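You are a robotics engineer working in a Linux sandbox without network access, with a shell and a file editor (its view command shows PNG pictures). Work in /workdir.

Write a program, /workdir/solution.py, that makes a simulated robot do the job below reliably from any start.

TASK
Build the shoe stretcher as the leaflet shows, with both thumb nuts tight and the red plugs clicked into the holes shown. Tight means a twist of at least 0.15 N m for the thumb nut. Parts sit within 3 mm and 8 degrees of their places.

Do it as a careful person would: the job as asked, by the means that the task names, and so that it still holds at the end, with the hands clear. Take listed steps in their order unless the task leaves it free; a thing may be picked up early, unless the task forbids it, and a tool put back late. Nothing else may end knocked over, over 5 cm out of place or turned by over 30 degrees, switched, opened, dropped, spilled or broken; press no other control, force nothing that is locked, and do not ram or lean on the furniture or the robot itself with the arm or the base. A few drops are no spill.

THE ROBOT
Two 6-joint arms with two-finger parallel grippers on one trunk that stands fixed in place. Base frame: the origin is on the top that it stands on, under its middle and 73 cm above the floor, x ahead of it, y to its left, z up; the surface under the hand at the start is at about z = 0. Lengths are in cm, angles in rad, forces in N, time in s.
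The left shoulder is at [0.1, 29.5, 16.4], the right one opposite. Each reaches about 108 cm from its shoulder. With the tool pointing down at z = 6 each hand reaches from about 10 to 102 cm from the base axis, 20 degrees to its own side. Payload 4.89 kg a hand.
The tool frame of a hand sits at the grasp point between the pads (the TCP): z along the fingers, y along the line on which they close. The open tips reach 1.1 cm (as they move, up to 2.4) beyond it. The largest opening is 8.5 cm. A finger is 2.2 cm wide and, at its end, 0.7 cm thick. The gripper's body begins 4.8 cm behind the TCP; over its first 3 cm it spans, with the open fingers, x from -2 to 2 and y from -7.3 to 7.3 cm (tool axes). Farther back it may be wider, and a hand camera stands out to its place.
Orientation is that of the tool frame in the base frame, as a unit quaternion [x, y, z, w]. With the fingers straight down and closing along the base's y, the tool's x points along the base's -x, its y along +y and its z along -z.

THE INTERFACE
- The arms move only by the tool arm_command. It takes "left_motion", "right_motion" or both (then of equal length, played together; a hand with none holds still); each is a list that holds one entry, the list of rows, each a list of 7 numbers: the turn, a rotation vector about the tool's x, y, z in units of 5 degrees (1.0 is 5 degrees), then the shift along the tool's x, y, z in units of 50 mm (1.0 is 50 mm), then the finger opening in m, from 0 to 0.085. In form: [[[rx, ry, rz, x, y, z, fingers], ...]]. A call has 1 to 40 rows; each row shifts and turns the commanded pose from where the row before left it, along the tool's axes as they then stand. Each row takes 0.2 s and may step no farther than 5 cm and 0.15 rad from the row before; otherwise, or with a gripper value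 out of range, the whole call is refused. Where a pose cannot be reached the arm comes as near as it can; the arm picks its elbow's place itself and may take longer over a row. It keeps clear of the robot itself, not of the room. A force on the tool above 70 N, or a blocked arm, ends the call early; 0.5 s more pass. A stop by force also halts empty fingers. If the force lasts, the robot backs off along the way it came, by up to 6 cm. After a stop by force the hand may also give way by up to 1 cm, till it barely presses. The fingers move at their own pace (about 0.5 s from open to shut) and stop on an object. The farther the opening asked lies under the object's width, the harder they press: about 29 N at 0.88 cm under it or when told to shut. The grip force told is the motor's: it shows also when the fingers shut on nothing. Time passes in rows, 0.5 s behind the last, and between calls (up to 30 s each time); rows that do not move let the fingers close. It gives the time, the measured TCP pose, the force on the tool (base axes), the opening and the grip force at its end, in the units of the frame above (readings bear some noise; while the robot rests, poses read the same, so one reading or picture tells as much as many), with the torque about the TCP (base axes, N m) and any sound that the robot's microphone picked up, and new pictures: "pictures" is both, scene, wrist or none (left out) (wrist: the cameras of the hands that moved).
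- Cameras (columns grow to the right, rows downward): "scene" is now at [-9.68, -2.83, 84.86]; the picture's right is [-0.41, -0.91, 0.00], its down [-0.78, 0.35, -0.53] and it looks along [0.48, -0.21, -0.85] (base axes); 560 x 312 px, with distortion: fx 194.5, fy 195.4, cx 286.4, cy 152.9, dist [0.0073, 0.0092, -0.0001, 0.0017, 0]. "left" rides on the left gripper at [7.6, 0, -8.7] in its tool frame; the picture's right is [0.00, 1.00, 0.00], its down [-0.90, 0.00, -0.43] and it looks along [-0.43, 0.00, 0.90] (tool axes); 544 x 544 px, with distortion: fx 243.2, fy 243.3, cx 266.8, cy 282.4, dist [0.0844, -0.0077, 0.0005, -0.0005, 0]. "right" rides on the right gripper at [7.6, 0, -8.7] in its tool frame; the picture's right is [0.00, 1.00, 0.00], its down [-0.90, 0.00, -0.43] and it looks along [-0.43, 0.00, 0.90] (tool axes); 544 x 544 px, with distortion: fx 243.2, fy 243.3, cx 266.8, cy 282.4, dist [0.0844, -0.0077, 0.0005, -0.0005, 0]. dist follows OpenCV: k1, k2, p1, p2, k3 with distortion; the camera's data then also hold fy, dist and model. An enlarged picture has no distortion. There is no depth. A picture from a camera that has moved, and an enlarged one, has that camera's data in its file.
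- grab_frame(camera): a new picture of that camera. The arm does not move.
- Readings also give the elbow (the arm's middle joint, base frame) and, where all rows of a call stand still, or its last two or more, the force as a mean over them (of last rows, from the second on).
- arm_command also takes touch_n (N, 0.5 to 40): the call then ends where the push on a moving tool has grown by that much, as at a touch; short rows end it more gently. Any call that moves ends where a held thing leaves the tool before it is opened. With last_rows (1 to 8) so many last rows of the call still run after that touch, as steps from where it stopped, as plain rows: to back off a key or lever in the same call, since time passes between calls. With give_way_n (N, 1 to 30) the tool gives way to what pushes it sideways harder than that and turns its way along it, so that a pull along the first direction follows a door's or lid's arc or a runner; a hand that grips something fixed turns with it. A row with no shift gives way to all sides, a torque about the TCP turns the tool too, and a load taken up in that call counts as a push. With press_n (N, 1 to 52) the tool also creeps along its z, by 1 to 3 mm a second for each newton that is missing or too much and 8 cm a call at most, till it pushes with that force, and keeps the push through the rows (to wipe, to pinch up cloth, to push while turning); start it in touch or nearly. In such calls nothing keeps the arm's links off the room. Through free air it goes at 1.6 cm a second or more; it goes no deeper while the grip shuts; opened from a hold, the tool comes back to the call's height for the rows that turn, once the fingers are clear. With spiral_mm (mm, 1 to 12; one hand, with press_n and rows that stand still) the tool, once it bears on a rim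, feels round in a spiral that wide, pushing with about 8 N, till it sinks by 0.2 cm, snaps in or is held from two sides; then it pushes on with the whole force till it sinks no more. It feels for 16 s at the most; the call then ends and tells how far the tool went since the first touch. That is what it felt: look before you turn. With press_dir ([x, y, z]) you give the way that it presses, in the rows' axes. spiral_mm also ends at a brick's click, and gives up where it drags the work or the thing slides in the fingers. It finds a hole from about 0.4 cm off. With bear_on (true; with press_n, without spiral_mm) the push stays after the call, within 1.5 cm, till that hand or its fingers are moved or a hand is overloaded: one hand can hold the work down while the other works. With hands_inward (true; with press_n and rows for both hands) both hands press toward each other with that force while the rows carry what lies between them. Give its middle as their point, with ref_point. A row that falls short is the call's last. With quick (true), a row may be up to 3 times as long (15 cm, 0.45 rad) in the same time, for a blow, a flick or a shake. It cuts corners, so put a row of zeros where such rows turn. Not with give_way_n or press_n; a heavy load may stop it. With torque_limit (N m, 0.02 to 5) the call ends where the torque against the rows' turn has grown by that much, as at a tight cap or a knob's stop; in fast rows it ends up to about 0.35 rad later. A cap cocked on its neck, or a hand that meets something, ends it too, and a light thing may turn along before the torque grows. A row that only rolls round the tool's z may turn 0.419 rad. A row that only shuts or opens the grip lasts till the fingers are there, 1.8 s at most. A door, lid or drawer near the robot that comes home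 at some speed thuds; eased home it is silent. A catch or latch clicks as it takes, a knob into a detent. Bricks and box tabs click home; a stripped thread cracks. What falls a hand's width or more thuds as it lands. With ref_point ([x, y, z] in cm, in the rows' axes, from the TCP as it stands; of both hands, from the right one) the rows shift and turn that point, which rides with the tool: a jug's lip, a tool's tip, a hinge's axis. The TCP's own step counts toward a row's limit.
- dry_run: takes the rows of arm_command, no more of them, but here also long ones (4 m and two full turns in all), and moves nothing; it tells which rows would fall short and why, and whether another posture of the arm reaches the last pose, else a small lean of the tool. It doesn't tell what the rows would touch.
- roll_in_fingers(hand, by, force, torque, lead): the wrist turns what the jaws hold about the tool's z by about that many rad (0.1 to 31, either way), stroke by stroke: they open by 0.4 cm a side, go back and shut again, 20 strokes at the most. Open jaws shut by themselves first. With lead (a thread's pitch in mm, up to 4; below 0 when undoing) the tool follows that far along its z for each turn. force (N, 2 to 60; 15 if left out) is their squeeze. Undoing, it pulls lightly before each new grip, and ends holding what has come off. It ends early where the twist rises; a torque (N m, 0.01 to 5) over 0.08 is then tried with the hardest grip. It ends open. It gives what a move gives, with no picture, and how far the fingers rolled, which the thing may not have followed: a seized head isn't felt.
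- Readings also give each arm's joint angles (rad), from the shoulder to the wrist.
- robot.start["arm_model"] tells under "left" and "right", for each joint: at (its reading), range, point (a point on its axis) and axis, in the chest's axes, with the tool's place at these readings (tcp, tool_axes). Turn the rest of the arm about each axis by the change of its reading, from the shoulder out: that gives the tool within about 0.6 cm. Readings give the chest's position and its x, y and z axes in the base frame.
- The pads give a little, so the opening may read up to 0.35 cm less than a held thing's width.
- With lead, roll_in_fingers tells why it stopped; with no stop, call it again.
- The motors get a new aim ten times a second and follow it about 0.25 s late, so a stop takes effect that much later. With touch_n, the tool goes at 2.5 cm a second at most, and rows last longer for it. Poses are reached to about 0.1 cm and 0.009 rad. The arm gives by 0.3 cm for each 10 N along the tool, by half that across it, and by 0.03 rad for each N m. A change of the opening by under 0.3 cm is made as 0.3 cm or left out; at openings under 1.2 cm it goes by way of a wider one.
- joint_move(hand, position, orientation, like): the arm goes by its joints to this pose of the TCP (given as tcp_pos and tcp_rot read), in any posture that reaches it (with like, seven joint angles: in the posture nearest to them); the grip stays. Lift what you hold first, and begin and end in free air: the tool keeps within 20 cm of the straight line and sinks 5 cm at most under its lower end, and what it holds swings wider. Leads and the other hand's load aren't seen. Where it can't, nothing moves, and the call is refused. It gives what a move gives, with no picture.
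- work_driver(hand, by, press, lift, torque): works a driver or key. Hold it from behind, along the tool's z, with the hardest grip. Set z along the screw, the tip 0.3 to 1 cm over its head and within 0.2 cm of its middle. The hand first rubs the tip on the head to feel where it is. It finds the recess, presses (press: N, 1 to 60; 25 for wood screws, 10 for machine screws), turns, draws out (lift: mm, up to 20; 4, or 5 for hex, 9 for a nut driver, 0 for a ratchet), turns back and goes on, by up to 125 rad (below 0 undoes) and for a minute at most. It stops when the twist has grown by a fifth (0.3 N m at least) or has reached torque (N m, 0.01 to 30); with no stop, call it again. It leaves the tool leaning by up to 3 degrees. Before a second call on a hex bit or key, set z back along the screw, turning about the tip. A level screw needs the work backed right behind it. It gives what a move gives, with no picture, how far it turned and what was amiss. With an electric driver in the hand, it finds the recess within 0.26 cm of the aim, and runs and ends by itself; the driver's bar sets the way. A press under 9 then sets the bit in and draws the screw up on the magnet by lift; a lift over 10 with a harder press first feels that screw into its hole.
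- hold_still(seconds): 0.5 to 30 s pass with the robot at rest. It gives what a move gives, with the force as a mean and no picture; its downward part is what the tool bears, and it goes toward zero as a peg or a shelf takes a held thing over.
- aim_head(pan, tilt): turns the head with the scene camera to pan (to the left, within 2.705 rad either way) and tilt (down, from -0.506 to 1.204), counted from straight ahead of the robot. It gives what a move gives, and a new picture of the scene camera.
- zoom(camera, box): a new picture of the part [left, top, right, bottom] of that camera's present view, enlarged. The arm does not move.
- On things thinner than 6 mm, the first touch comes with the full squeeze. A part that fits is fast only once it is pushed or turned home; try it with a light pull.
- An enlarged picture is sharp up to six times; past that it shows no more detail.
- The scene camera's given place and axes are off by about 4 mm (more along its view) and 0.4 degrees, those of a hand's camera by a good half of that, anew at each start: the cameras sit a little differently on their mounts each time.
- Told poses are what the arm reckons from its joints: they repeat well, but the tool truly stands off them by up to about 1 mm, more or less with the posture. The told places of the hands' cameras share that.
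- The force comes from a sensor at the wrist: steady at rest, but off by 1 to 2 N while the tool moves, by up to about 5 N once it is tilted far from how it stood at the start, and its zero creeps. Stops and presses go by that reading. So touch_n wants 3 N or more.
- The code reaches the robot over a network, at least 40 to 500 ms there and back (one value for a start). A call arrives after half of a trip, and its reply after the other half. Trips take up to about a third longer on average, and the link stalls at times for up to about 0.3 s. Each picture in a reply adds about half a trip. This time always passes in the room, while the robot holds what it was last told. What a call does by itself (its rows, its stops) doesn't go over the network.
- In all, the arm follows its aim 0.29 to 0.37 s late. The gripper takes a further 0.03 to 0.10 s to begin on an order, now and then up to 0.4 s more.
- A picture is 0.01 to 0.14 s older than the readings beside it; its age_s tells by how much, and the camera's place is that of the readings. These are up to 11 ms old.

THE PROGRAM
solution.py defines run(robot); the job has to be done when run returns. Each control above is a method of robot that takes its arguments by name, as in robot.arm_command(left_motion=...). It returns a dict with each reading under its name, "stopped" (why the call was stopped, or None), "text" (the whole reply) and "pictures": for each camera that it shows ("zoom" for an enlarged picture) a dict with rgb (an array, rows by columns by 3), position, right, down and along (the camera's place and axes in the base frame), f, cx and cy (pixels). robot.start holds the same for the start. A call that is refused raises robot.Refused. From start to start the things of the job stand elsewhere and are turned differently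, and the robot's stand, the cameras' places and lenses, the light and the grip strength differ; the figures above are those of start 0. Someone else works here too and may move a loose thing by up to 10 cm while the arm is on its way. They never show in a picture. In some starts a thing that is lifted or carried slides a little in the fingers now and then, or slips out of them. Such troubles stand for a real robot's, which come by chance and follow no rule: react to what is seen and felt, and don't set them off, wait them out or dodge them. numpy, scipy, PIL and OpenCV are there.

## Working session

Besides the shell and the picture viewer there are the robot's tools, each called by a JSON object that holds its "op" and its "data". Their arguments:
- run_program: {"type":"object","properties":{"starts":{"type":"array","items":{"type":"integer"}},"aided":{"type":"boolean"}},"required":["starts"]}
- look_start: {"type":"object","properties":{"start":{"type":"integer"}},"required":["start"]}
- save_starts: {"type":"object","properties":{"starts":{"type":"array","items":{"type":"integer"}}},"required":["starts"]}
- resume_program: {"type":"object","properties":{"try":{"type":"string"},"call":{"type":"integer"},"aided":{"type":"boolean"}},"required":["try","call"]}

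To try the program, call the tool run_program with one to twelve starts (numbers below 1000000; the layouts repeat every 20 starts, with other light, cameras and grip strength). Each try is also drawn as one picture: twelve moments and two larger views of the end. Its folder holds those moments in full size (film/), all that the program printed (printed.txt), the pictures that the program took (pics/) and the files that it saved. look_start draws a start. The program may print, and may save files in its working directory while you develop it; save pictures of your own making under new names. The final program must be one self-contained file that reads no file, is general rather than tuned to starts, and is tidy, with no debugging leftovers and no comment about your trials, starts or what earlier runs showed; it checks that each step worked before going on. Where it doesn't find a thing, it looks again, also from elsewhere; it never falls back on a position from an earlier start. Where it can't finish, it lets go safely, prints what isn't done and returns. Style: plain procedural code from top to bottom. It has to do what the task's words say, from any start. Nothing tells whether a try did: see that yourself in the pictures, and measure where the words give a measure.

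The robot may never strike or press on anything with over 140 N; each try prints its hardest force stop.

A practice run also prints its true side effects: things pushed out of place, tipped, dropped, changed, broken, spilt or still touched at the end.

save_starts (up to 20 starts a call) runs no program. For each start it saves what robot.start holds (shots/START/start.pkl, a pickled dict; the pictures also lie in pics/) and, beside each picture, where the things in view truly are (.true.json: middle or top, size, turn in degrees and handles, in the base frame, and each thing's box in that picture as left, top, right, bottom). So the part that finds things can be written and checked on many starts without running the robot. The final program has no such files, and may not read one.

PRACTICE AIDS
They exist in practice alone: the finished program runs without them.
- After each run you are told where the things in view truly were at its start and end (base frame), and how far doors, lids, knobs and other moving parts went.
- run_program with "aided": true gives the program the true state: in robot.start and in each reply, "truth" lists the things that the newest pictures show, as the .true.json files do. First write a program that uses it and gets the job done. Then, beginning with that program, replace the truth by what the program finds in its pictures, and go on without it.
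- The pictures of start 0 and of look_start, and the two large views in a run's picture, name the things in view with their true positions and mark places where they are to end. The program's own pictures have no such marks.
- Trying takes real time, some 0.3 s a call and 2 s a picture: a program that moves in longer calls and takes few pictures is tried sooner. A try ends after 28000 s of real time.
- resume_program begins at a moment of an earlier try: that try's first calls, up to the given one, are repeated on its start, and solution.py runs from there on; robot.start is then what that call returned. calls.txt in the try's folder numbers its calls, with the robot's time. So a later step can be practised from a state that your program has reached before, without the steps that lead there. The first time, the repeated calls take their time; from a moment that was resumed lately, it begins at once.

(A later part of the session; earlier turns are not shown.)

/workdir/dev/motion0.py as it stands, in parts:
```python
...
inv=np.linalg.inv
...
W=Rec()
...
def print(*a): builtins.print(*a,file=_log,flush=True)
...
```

View /workdir/tmp/a.png

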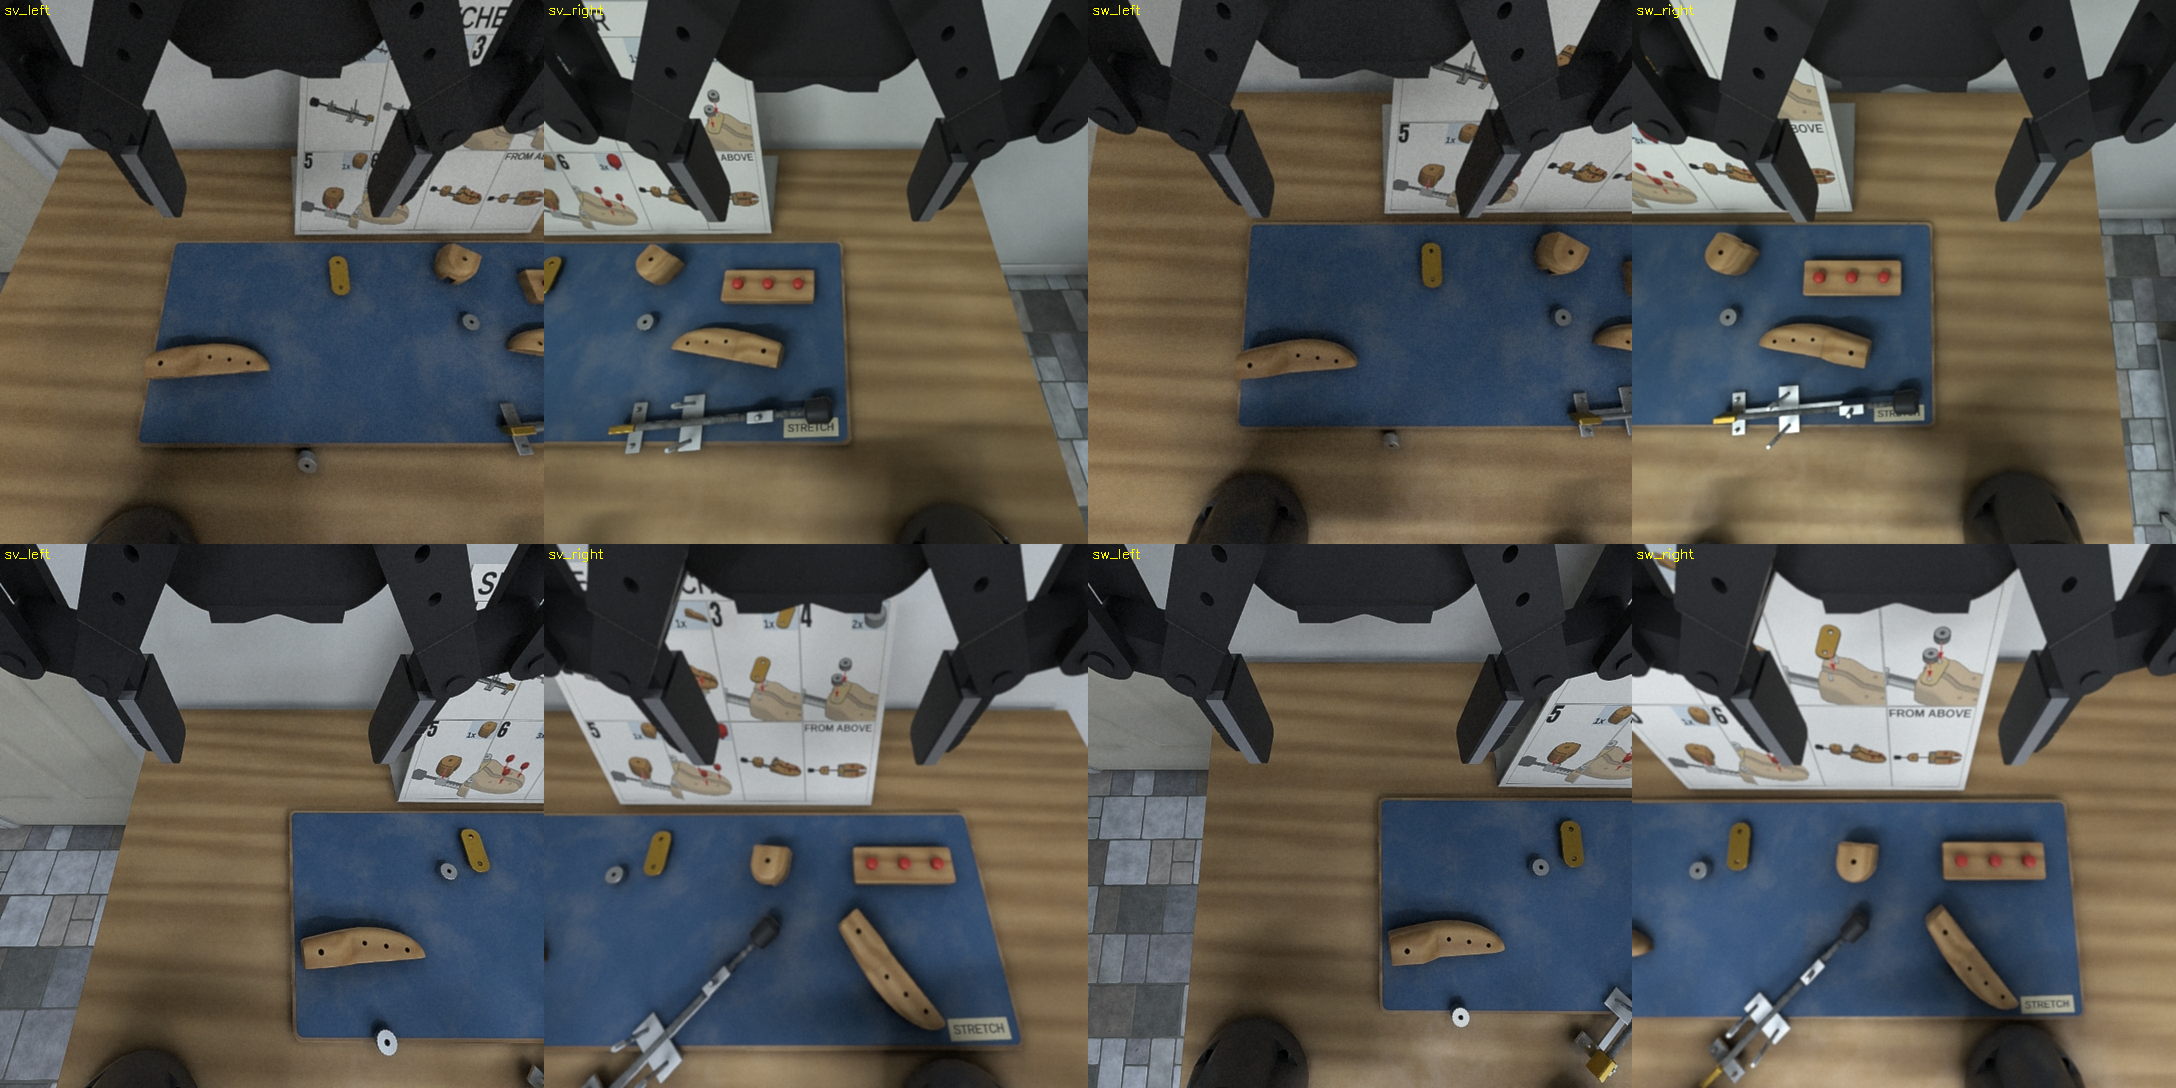

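```bash
cd /workdir; cat > src/10_geometry.py <<'EOF'
from types import SimpleNamespace as Record

import cv2
import numpy as np
from numpy.linalg import inv, norm
from scipy.spatial import ConvexHull
from scipy.spatial.transform import Rotation

# ---------------------------------------------------------------- poses

UP = np.array([0.0, 0.0, 1.0])
DOWN = np.diag([-1.0, 1.0, -1.0])


def turn(vector):
    return Rotation.from_rotvec(vector).as_matrix()


def turn_vector(matrix):
    return Rotation.from_matrix(matrix).as_rotvec()


def frame(position=(0, 0, 0), rotation=np.eye(3)):
    pose = np.eye(4)
    pose[:3, :3], pose[:3, 3] = rotation, position
    return pose


def flat(position, yaw=0.0):
    return frame(position, turn(UP * yaw))


def shifted(pose, shift):
    return frame(pose[:3, 3] + shift, pose[:3, :3])


def apply(pose, points):
    return np.asarray(points, float) @ pose[:3, :3].T + pose[:3, 3]


def unit(vectors):
    return vectors / np.maximum(norm(vectors, axis=-1, keepdims=True), 1e-9)


def wrap(angle):
    return (angle + np.pi) % (2 * np.pi) - np.pi


def yaw_of(pose):
    return np.arctan2(pose[1, 0], pose[0, 0])


def swing(a, b):
    """The smallest rotation vector that turns direction a into direction b."""
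    axis = np.cross(a, b)
    return unit(axis) * np.arctan2(norm(axis), np.dot(a, b))


def gap(a, b):
    """Distance and angle between two poses."""
    return norm(a[:3, 3] - b[:3, 3]), norm(turn_vector(a[:3, :3].T @ b[:3, :3]))


# ---------------------------------------------------------------- shapes

def box(xs, ys, zs):
    return np.array([(x, y, z) for x in xs for y in ys for z in zs], float)


def lathe(profile, centre=(0, 0, 0), along_x=False, sides=20):
    """Points of a round body; profile lists (height, radius)."""
    angles = np.arange(sides) * 2 * np.pi / sides
    points = np.array([(r * np.cos(a), r * np.sin(a), h) for h, r in profile for a in angles])
    return (points[:, [2, 0, 1]] if along_x else points) + centre


def depth_in(planes, points):
    return -(points @ planes[:, :3].T + planes[:, 3]).max(axis=-1)


def hull_edges(hull, spacing):
    """Samples of a hull's edges: point, tangent, both face normals and length."""
    samples = []
    for i, corners in enumerate(hull.simplices):
        for k, j in enumerate(hull.neighbors[i]):
            n1, n2 = hull.equations[i, :3], hull.equations[j, :3]
            if j > i and n1 @ n2 < 0.99995:
                a, b = hull.points[np.delete(corners, k)]
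                length = norm(b - a)
                count = max(1, round(length / spacing))
                samples += [(*(a + (b - a) * (s + 0.5) / count), *((b - a) / length), *n1, *n2,
                             length / count) for s in range(count)]
    return np.array(samples)


def hull_skin(hull, count):
    """Evenly spread points on a hull, with their normals."""
    corners = hull.points[hull.simplices]
    area = norm(np.cross(corners[:, 1] - corners[:, 0], corners[:, 2] - corners[:, 0]), axis=1)
    chosen = np.searchsorted(np.cumsum(area), (np.arange(count) + 0.5) / count * area.sum())
    mix = np.random.default_rng(0).dirichlet([1, 1, 1], count)
    return np.einsum("nk,nkd->nd", mix, corners[chosen]), hull.equations[chosen, :3]


def shape(solids, holes=(), spacing=0.25):
    """A model made of convex solids (points, colour, weight of its edges) and holes (centre, radius, axis z)."""
    hulls = [ConvexHull(points) for points, _, _ in solids]
    planes = [np.unique(hull.equations.round(5), axis=0) for hull in hulls]
    edges, skin = [], []
    for index, (hull, (_, colour, weight)) in enumerate(zip(hulls, solids)):
        rim = hull_edges(hull, spacing)
        spots, normals = hull_skin(hull, int(hull.area * 3) + 8)
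        for other in planes[:index] + planes[index + 1:]:
            point, n1, n2 = rim[:, 0:3], rim[:, 6:9], rim[:, 9:12]
            rim = rim[np.maximum(depth_in(other, point + 0.06 * n1 - 0.02 * n2),
                                 depth_in(other, point + 0.06 * n2 - 0.02 * n1)) < 0]
            free = depth_in(other, spots + 0.03 * normals) < 0
            spots, normals = spots[free], normals[free]
        rim[:, 12] *= weight / spacing
        edges.append(np.column_stack([rim, np.zeros(len(rim))]))
        skin.append(np.column_stack([spots, normals, np.full(len(spots), colour)]))
    skin = np.vstack(skin)
    for centre, radius, side in holes:
        angles = np.arange(16) * np.pi / 8
        edges.append([(*(centre + radius * np.array([np.cos(a), np.sin(a), 0])), -np.sin(a), np.cos(a), 0,
                       *UP * side, *UP * side, 2, 1) for a in angles])
        skin = skin[norm(skin[:, :3] - centre, axis=1) > radius + 0.1]
    edges = np.vstack(edges)
    corners = np.vstack([hull.points[hull.vertices] for hull in hulls])
    n1, n2 = edges[:, 6:9], edges[:, 9:12]
    return Record(planes=planes, corners=corners, middle=(corners.min(0) + corners.max(0)) / 2,
                  point=edges[:, 0:3], tangent=edges[:, 3:6], n1=n1, n2=n2, weight=edges[:, 12],
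                  is_hole=edges[:, 13] > 0, sharp=((n1 * n2).sum(1) < 0.8) | (edges[:, 13] > 0),
                  skin=skin[:, :3], skin_normal=skin[:, 3:6], colour=skin[:, 6].astype(int), holes=holes)


def hidden(points, eye, model, margin=-0.02):
    """Which points the model, grown by margin, hides from the eye (all in the model's frame)."""
    result = np.zeros(len(points), bool)
    for planes in model.planes:
        start = points @ planes[:, :3].T + planes[:, 3] - margin
        rate = planes[:, :3] @ eye + planes[:, 3] - margin - start
        cross = -start / np.where(np.abs(rate) < 1e-9, 1e-9, rate)
        result |= (np.where(rate < 0, cross, 0).max(1).clip(0) < np.where(rate >= 0, cross, 1).min(1).clip(max=1))
    return result

EOF
cat > dev/models_p.py <<'EOF'
# parametrised models for dimension fitting
BOARD,WOOD,BRASS,STEEL,RED,BLACK=range(6)
PAR=dict(
 spindle=dict(sy=2.1,st=5.9,sr=0.27,thr=0.3,th0=4.55,tipr=0.19,cham=0.15,hx=-9.1,ht=4.4,hr=0.31,htip=0.21,hch=0.2,px=7.0,py=2.0,pt=1.1,pr=0.27,ptip=0.15,pch=0.15,
   cx=1.3,cy=3.1,cz=0.35,f0=6.1,f1=7.9,fy=2.8,k0=-10.6,k1=-7.6,ky=0.6,kz=2.55,w0=6.2,w1=9.2,wy=0.37,wz=2.35,wb=0.6,az=1.6,rr=0.38,by=0.45,bz=0.3,
   n0=-18.2,n1=-17.5,n2=-14.9,n3=-14.4,r0=0.8,r1=1.55,r2=1.42,r3=0.6),
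 half=dict(x0=-2.1,x1=1.7,x2=4.4,x3=7.0,x4=9.0,x5=11.0,x6=12.4,x7=13.5,yi=-1.6,o0=1.6,o1=1.95,o2=2.2,o3=2.3,o4=2.0,o5=1.3,o6=0.4,o7=-1.0,
   H=4.2,h=2.6,t6=2.3,t7=1.5,rw=0.6,rh=1.2,bw=0.3,bh=0.6,ch=0.1,rt=0.25,
   hr=0.35,pr=0.28,a1=5.8,a2=8.4,a3=11.0,b1=0.5,b2=0.0,b3=-0.6),
 heel=dict(r=2.6,fx=2.6,H=4.1,top=0.5,z1=2.3,z2=3.4,i2=0.15,z0=0.8,i0=0.2,c=0.25,hr=0.4,sy=0.7,sz=2.0),
 plate=dict(r=1.4,l=1.9,t=0.3,hy=2.1,hr=0.36),
 nut=dict(r=1.12,H=1.4,z=0.4,hub=0.7,hr=0.31),
 plug=dict(r=0.85,H=1.3,z1=0.95,z2=1.2,r2=0.65,r3=0.3,pr=0.25,pl=0.9),
)
def build(name,P=None,side=1):
    p=Record(**(P or PAR[name]))
    if name=='spindle':
        s=[]
        for y in (1,-1):
            s+=[(lathe([(p.cz,p.sr),(p.th0,p.sr)],(0,y*p.sy,0)),STEEL,1),(lathe([(p.th0,p.thr),(p.st-p.cham,p.thr),(p.st,p.tipr)],(0,y*p.sy,0)),STEEL,1),
                (lathe([(p.cz,p.pr),(p.pt-p.pch,p.pr),(p.pt,p.ptip)],(p.px,y*p.py,0)),STEEL,1)]
        s+=[(lathe([(p.kz,p.hr),(p.ht-p.hch,p.hr),(p.ht,p.htip)],(p.hx,0,0)),STEEL,1),
            (box((-p.cx,p.cx),(-p.cy,p.cy),(0,p.cz)),STEEL,1),(box((p.f0,p.f1),(-p.fy,p.fy),(0,p.cz)),STEEL,1),
            (box((p.k0,p.k1),(-p.ky,p.ky),(0,p.kz)),STEEL,1),(box((p.w0,p.w1),(-p.wy,p.wy),(p.wb,p.wz)),BRASS,1),
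            (box((p.k1,p.f0),(-p.by,p.by),(0,p.bz)),STEEL,1),
            (lathe([(p.n3,p.rr),(p.w0,p.rr)],(0,0,p.az),True),STEEL,0.3),
            (lathe([(p.n0,p.r0),(p.n1,p.r1),(p.n2,p.r2),(p.n3,p.r3)],(0,0,p.az),True),BLACK,0.5)]
        return shape(s)
    if name=='half':
        def section(x,o,t):
            k=min(1,(o-p.yi)/2.0); q=min(1,t/p.h)
            return [(x,side*y,z) for y,z in [(p.yi,0),(p.yi,t-p.ch),(p.yi+p.ch,t),(o-p.rw*k,t),(o-p.rw*k*0.3,t-p.rh*0.35*q),(o,t-p.rh*q),(o,p.bh*q),(o-p.bw*k,0)]]
        a=section(p.x0,p.o0,p.H-p.rt)+section(p.x0+0.4,p.o0+0.05,p.H)+section(p.x1,p.o1,p.H)+section(p.x2,p.o2,p.h)
        b=section(p.x2,p.o2,p.h)+section(p.x3,p.o3,p.h)+section(p.x4,p.o4,p.h)+section(p.x5,p.o5,p.h)+section(p.x6,p.o6,p.t6)+section(p.x7,p.o7,p.t7)
        return shape([(np.array(a),WOOD,0.5),(np.array(b),WOOD,0.5)],[((0,0,p.H),p.hr,1),((p.a1,side*p.b1,p.h),p.pr,1),((p.a2,side*p.b2,p.h),p.pr,1),((p.a3,side*p.b3,p.h),p.pr,1)])
    if name=='heel':
        pts=[]
        for z,i in [(0,p.i0),(p.z0,0),(p.z1,0),(p.z2,p.i2),(p.H,p.top)]:
            r=p.r-i; f=p.fx-i
            pts+=[(-r*np.sin(a),r*np.cos(a),z) for a in np.linspace(0,np.pi,13)]+[(f-p.c,r,z),(f,r-p.c,z),(f-p.c,-r,z),(f,p.c-r,z)]
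        return shape([(np.array(pts),WOOD,1)],[((0,0,p.H),p.hr,1)])
    if name=='plate':
        pts=np.vstack([lathe([(0,p.r),(p.t,p.r)],(0,y*p.l,0)) for y in (1,-1)])
        return shape([(pts,BRASS,1)],[((0,y*p.hy,p.t),p.hr,1) for y in (1,-1)])
    if name=='nut':
        return shape([(lathe([(p.z,p.r),(p.H,p.r)],sides=36),STEEL,1),(lathe([(0,p.hub),(p.z,p.hub)]),STEEL,1)],[((0,0,p.H),p.hr,1)])
    if name=='plug':
        return shape([(lathe([(0,p.r),(p.z1,p.r),(p.z2,p.r2),(p.H,p.r3)],sides=28),RED,1),(lathe([(-p.pl,p.pr),(0,p.pr)]),RED,1)])
EOF
cat > dev/vis0.py <<'EOF'
exec(open('/workdir/src/10_geometry.py').read()); exec(open('/workdir/dev/models_p.py').read())
import pickle,json
def load(path,hand):
    p=pickle.load(open(path,'rb'))
    R=np.column_stack([p['right'],p['down'],p['along']]); R=Rotation.from_matrix(R).as_matrix()
    return Record(rgb=p['rgb'],img=cv2.GaussianBlur(np.sqrt(p['rgb'].astype(np.float32)),(0,0),0.9),told=frame(p['position'],R),f=p['f'],c=np.array([p['cx'],p['cy']]),hand=hand,own=np.eye(4),name=path)
CORR={'left':np.eye(4),'right':np.eye(4)}
def cam(v): return v.told@CORR[v.hand]@v.own
def project(v,pts):
    c=apply(inv(cam(v)),pts); return c[...,:2]/c[...,2:]*v.f+v.c
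def visible(v,m,pose):
    eye=apply(inv(pose),cam(v)[:3,3]); sight=unit(eye-m.point)
    a,b=(m.n1*sight).sum(1),(m.n2*sight).sum(1)
    i=np.flatnonzero((a*b<0)|(m.sharp&(a>0)&(b>0)))
    uv=project(v,apply(pose,m.point[i])); i=i[((uv>8)&(uv<535)).all(1)]
    return i[~hidden(m.point[i],eye,m)]
def measure(v,m,pose,reach):
    i=visible(v,m,pose); P=apply(pose,m.point[i]); uv=project(v,P)
    t=project(v,P+0.01*m.tangent[i]@pose[:3,:3].T)-uv; fore=norm(t,axis=1); t=unit(t); n=t[:,::-1]*[1,-1]
    C=cam(v); z=(P-C[:3,3])@C[:3,2]; scale=v.f/z
    if len(i)<3: return None
    r=int(np.clip(reach*np.median(scale),3,40)); s=np.arange(-r-1,r+2)
    prof=0
    for k in (-1.5,0,1.5):
        g=(uv[:,None]+t[:,None]*k+n[:,None]*s[None,:,None]).astype(np.float32)
        prof=prof+cv2.remap(v.img,g[...,0],g[...,1],cv2.INTER_LINEAR,borderMode=cv2.BORDER_REPLICATE)/3
    G=norm(prof[:,2:]-prof[:,:-2],axis=2); s=s[1:-1]
    peak=(G[:,1:-1]>=G[:,2:])&(G[:,1:-1]>=G[:,:-2])
    k=(np.sqrt(G[:,1:-1])*peak*np.exp(-(s[1:-1]/r)**2)).argmax(1)+1; j=np.arange(len(k))
    a,b,c=G[j,k-1],G[j,k],G[j,k+1]
    off=s[k]+np.clip(0.5*(a-c)/np.minimum(a-2*b+c,-1e-6),-.5,.5)
    w=m.weight[i]*np.clip((b-0.3)/1.0,0,1)*peak[j,k-1]*fore/scale/0.01
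    nw=n@C[:3,:2].T-(n*(uv-v.c)/v.f).sum(1,keepdims=True)*C[:3,2]
    return Record(i=i,P=P,off=off/scale,w=w,g=nw,uv=uv,n=n,px=off,strength=b)
def adjust(items,reaches,calib=True,own=0.03,tilt=0.01):
    """items: list of [model,pose,views]"""
    views=[v for it in items for v in it[2]]; views=list({id(v):v for v in views}.values())
    N=6*len(items)+12+6*len(views); vi={id(v):6*len(items)+12+6*k for k,v in enumerate(views)}
    for reach in reaches:
        Js=[];es=[];ws=[]
        for k,(m,pose,vs) in enumerate(items):
            for v in vs:
                e=measure(v,m,pose,reach)
                if e is None: continue
                J=np.zeros((len(e.i),N)); C=cam(v)
                J[:,6*k:6*k+3]=e.g; J[:,6*k+3:6*k+6]=np.cross(e.P-pose[:3,3],e.g)
                Jc=-np.hstack([e.g@C[:3,:3],np.cross(e.P-C[:3,3],e.g)@C[:3,:3]])
                o=6*len(items)+6*(v.hand=='right'); J[:,o:o+6]=Jc; J[:,vi[id(v)]:vi[id(v)]+6]=Jc
                Js.append(J);es.append(e.off);ws.append(e.w)
        J=np.vstack(Js);e=np.concatenate(es);w=np.concatenate(ws)/0.06**2
        pw=np.zeros(N);p0=np.zeros(N)
        for k,(m,pose,vs) in enumerate(items):
            pw[6*k:6*k+6]=[1,1,1,1/tilt**2,1/tilt**2,10]; p0[6*k+3:6*k+6]=swing(pose[:3,2],UP)
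        def vec(T): return -np.r_[T[:3,3],turn_vector(T[:3,:3])]
        for k,h in enumerate(('left','right')):
            o=6*len(items)+6*k; pw[o:o+6]=1/np.array([.25]*3+[.004]*3)**2 if calib else 1e12; p0[o:o+6]=vec(CORR[h])*calib
        for v in views:
            o=vi[id(v)]; pw[o:o+6]=1/np.array([own]*3+[own/60]*3)**2; p0[o:o+6]=vec(v.own)
        x=np.zeros(N)
        for it in range(5):
            rw=w/(1+((e-J@x)/(reach*0.35))**2)**2
            x=np.linalg.solve(J.T@(J*rw[:,None])+np.diag(pw),J.T@(rw*e)+pw*p0)
        for k,it in enumerate(items):
            it[1]=frame(it[1][:3,3]+x[6*k:6*k+3],turn(x[6*k+3:6*k+6])@it[1][:3,:3])
        for k,h in enumerate(('left','right')):
            o=6*len(items)+6*k; CORR[h]=CORR[h]@frame(x[o:o+3],turn(x[o+3:o+6]))
        for v in views:
            o=vi[id(v)]; v.own=v.own@frame(x[o:o+3],turn(x[o+3:o+6]))
def quality(m,pose,vs,sig=0.03):
    num=den=0
    for v in vs:
        e=measure(v,m,pose,0.1)
        if e is None: continue
        num+=(e.w*np.exp(-(e.off/sig)**2/2)).sum(); den+=m.weight[e.i].sum()
    return num/max(den,1e-9)
def draw(v,m,pose,im=None):
    im=v.rgb[:,:,::-1].copy() if im is None else im
    for u in project(v,apply(pose,m.point[visible(v,m,pose)])): cv2.circle(im,(int(round(u[0])),int(round(u[1]))),1,(0,255,0),-1)
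    return im
def sheet(ims,n,path):
    h,w=ims[0].shape[:2]; W=np.zeros((h*((len(ims)+n-1)//n),w*n,3),np.uint8)
    for k,i in enumerate(ims): W[k//n*h:k//n*h+h,k%n*w:k%n*w+w]=i
    cv2.imwrite(path,W)
EOF
cat > tmp/t2.py <<'EOF'
exec(open('/workdir/dev/vis0.py').read())
import time,glob
def L(run,pat,h): return [load(f,h) for f in sorted(glob.glob(f'/workdir/runs/{run}/{pat}.pkl'))]
rad=np.radians
def at(c,yaw,off): 
    return flat(c,rad(yaw))@frame(off)
names=['spindle','half','half','heel','plate','nut','plug','plug','plug']; sides=[1,-1,1,1,1,1,1,1,1]
poses=[at([29,-.5,1],-90,[4.5,0,0]),at([24.4,-26.9,1],-105,[-5.7,0.35,0]),at([29.8,25.9,1],-86,[-5.7,-0.35,0]),at([41,-1.8,1],-18,[0,0,0]),at([42.5,7,1.7],-90,[0,0,0]),at([37.2,16.6,1],0,[0,0,0])]+[at([40.5,y,2.8],0,[0,0,0]) for y in (-24.4,-29,-33.6)]
P=L('005_start8','P?z','right'); H=L('005_start8','H?z','right'); B=L('005_start8','B?z','right')
views=[L('004_start8','S??z','right'),L('005_start8','R?z','right'),L('005_start8','T?z','left'),H,B[:2]+H[2:],L('005_start8','N?z','left'),P,P,P]
items=[[build(n,side=s),p,v] for n,s,p,v in zip(names,sides,poses,views)]
t=time.time(); adjust(items,[.5,.4,.3,.2,.15,.1]); print(time.time()-t)
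for rnd in range(4):
    for name in PAR:
        ks=[k for k,n in enumerate(names) if n==name]
        sig=[0.06,0.04,0.03,0.02][rnd]
        def q(P):
            ms={s:build(name,P,s) for s in {sides[k] for k in ks}}
            return sum(quality(ms[sides[k]],items[k][1],items[k][2],sig) for k in ks)
        best=q(PAR[name])
        for key in PAR[name]:
            if (name,key) in [('spindle','st'),('half','H'),('heel','H'),('nut','H'),('plug','pl'),('plug','pr'),('heel','sy'),('heel','sz')]: continue
            st=[0.08,0.04,0.02,0.01][rnd]*(1 if name!='spindle' else 0.6)
            for d in (st,-st):
                ok=False
                for _ in range(6):
                    P=dict(PAR[name]); P[key]=round(P[key]+d,3)
                    try: s=q(P)
                    except Exception: break
                    if s>best: best=s;PAR[name]=P;ok=True
                    else: break
                if ok: break
        for k in ks: items[k][0]=build(name,side=sides[k])
        print(rnd,name,round(best/len(ks),3),flush=True)
    adjust(items,[.15,.1,.08])
for n in PAR: print(n,PAR[n])
for h in CORR: print(h,CORR[h][:3,3].round(3),np.degrees(turn_vector(CORR[h][:3,:3])).round(2))
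for n,it in zip(names,items): print(n,apply(it[1],it[0].middle).round(2),np.degrees(turn_vector(it[1][:3,:3])).round(2),np.ptp(it[0].corners,axis=0).round(2))
pickle.dump((PAR,items,CORR),open('tmp/fit1.pkl','wb'))
sheet([draw(v,items[0][0],items[0][1]) for v in items[0][2]],3,'tmp/a.png')
sheet([draw(v,it[0],it[1]) for it in items[1:5] for v in it[2]]+[draw(items[5][2][1],*items[5][:2]),draw(items[7][2][1],*items[7][:2])],4,'tmp/b.png')
EOF
time python3 tmp/t2.py
```

```text
0.7829627990722656
0 spindle 0.676
0 half 0.755
0 heel 0.521
0 plate 0.794
0 nut 0.794
0 plug 0.651
1 spindle 0.651
1 half 0.738
1 heel 0.498
1 plate 0.761
1 nut 0.765
1 plug 0.688
2 spindle 0.633
2 half 0.721
2 heel 0.474
2 plate 0.724
2 nut 0.738
2 plug 0.65
3 spindle 0.575
3 half 0.704
3 heel 0.437
3 plate 0.671
3 nut 0.655
3 plug 0.581
spindle {'sy': 2.1, 'st': 5.9, 'sr': 0.288, 'thr': 0.3, 'th0': 4.622, 'tipr': 0.202, 'cham': 0.15, 'hx': -9.208, 'ht': 4.382, 'hr': 0.352, 'htip': 0.234, 'hch': 0.182, 'px': 7.012, 'py': 2.0, 'pt': 1.064, 'pr': 0.306, 'ptip': 0.15, 'pch': 0.252, 'cx': 1.36, 'cy': 3.088, 'cz': 0.308, 'f0': 6.148, 'f1': 7.894, 'fy': 2.794, 'k0': -10.792, 'k1': -7.624, 'ky': 0.588, 'kz': 2.508, 'w0': 6.236, 'w1': 9.17, 'wy': 0.394, 'wz': 2.266, 'wb': 0.486, 'az': 1.558, 'rr': 0.362, 'by': 0.45, 'bz': 0.288, 'n0': -18.248, 'n1': -17.56, 'n2': -15.056, 'n3': -14.484, 'r0': 0.944, 'r1': 1.55, 'r2': 1.402, 'r3': 0.276}
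half {'x0': -2.0, 'x1': 2.03, 'x2': 4.43, 'x3': 6.78, 'x4': 9.11, 'x5': 11.31, 'x6': 12.65, 'x7': 13.49, 'yi': -1.6, 'o0': 1.47, 'o1': 2.03, 'o2': 2.3, 'o3': 2.32, 'o4': 1.99, 'o5': 1.21, 'o6': 0.32, 'o7': -0.69, 'H': 4.2, 'h': 2.6, 't6': 2.31, 't7': 1.54, 'rw': 0.55, 'rh': 1.21, 'bw': 0.23, 'bh': 0.89, 'ch': 0.1, 'rt': 0.2, 'hr': 0.35, 'pr': 0.29, 'a1': 5.8, 'a2': 8.4, 'a3': 10.9, 'b1': 0.5, 'b2': 0.0, 'b3': -0.6}
heel {'r': 2.6, 'fx': 2.6, 'H': 4.1, 'top': 0.43, 'z1': 2.11, 'z2': 3.31, 'i2': 0.14, 'z0': 0.38, 'i0': 0.2, 'c': 0.22, 'hr': 0.23, 'sy': 0.7, 'sz': 2.0}
plate {'r': 1.4, 'l': 1.94, 't': 0.3, 'hy': 2.1, 'hr': 0.37}
nut {'r': 1.16, 'H': 1.4, 'z': 0.44, 'hub': 0.65, 'hr': 0.33}
plug {'r': 0.85, 'H': 1.38, 'z1': 0.73, 'z2': 1.12, 'r2': 0.66, 'r3': 0.31, 'pr': 0.25, 'pl': 0.9}
left [0.069 0.063 0.065] [ 0.01  0.05 -0.06]
right [-0.078  0.156  0.339] [-0.07  0.12 -0.02]
spindle [29.08 -0.61  4.08] [ 7.000e-02 -1.200e-01 -9.003e+01] [27.42  6.18  5.9 ]
half [ 24.47 -26.96   3.22] [ 1.000e-01 -8.000e-02 -1.052e+02] [15.49  3.92  4.2 ]
half [29.76 25.83  3.1 ] [ -0.22   0.2  -85.94] [15.49  3.92  4.2 ]
heel [41.09 -1.99  3.18] [  0.03   0.45 -18.37] [5.2 5.2 4.1]
plate [42.57  6.86  1.97] [-3.000e-02 -2.300e-01 -9.004e+01] [2.8  6.68 0.3 ]
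nut [37.13 16.49  1.66] [-0.    0.02 -3.27] [2.32 2.32 1.4 ]
plug [ 40.54 -24.58   3.19] [-0.01 -0.02  7.78] [1.7  1.7  2.28]
plug [ 40.54 -29.18   3.19] [ 0.   -0.   -5.33] [1.7  1.7  2.28]
plug [ 40.54 -33.78   3.19] [-1.000e-02 -3.000e-02 -1.087e+01] [1.7  1.7  2.28]
real	1m0.025s
user	1m1.821s
sys	0m0.351s
```

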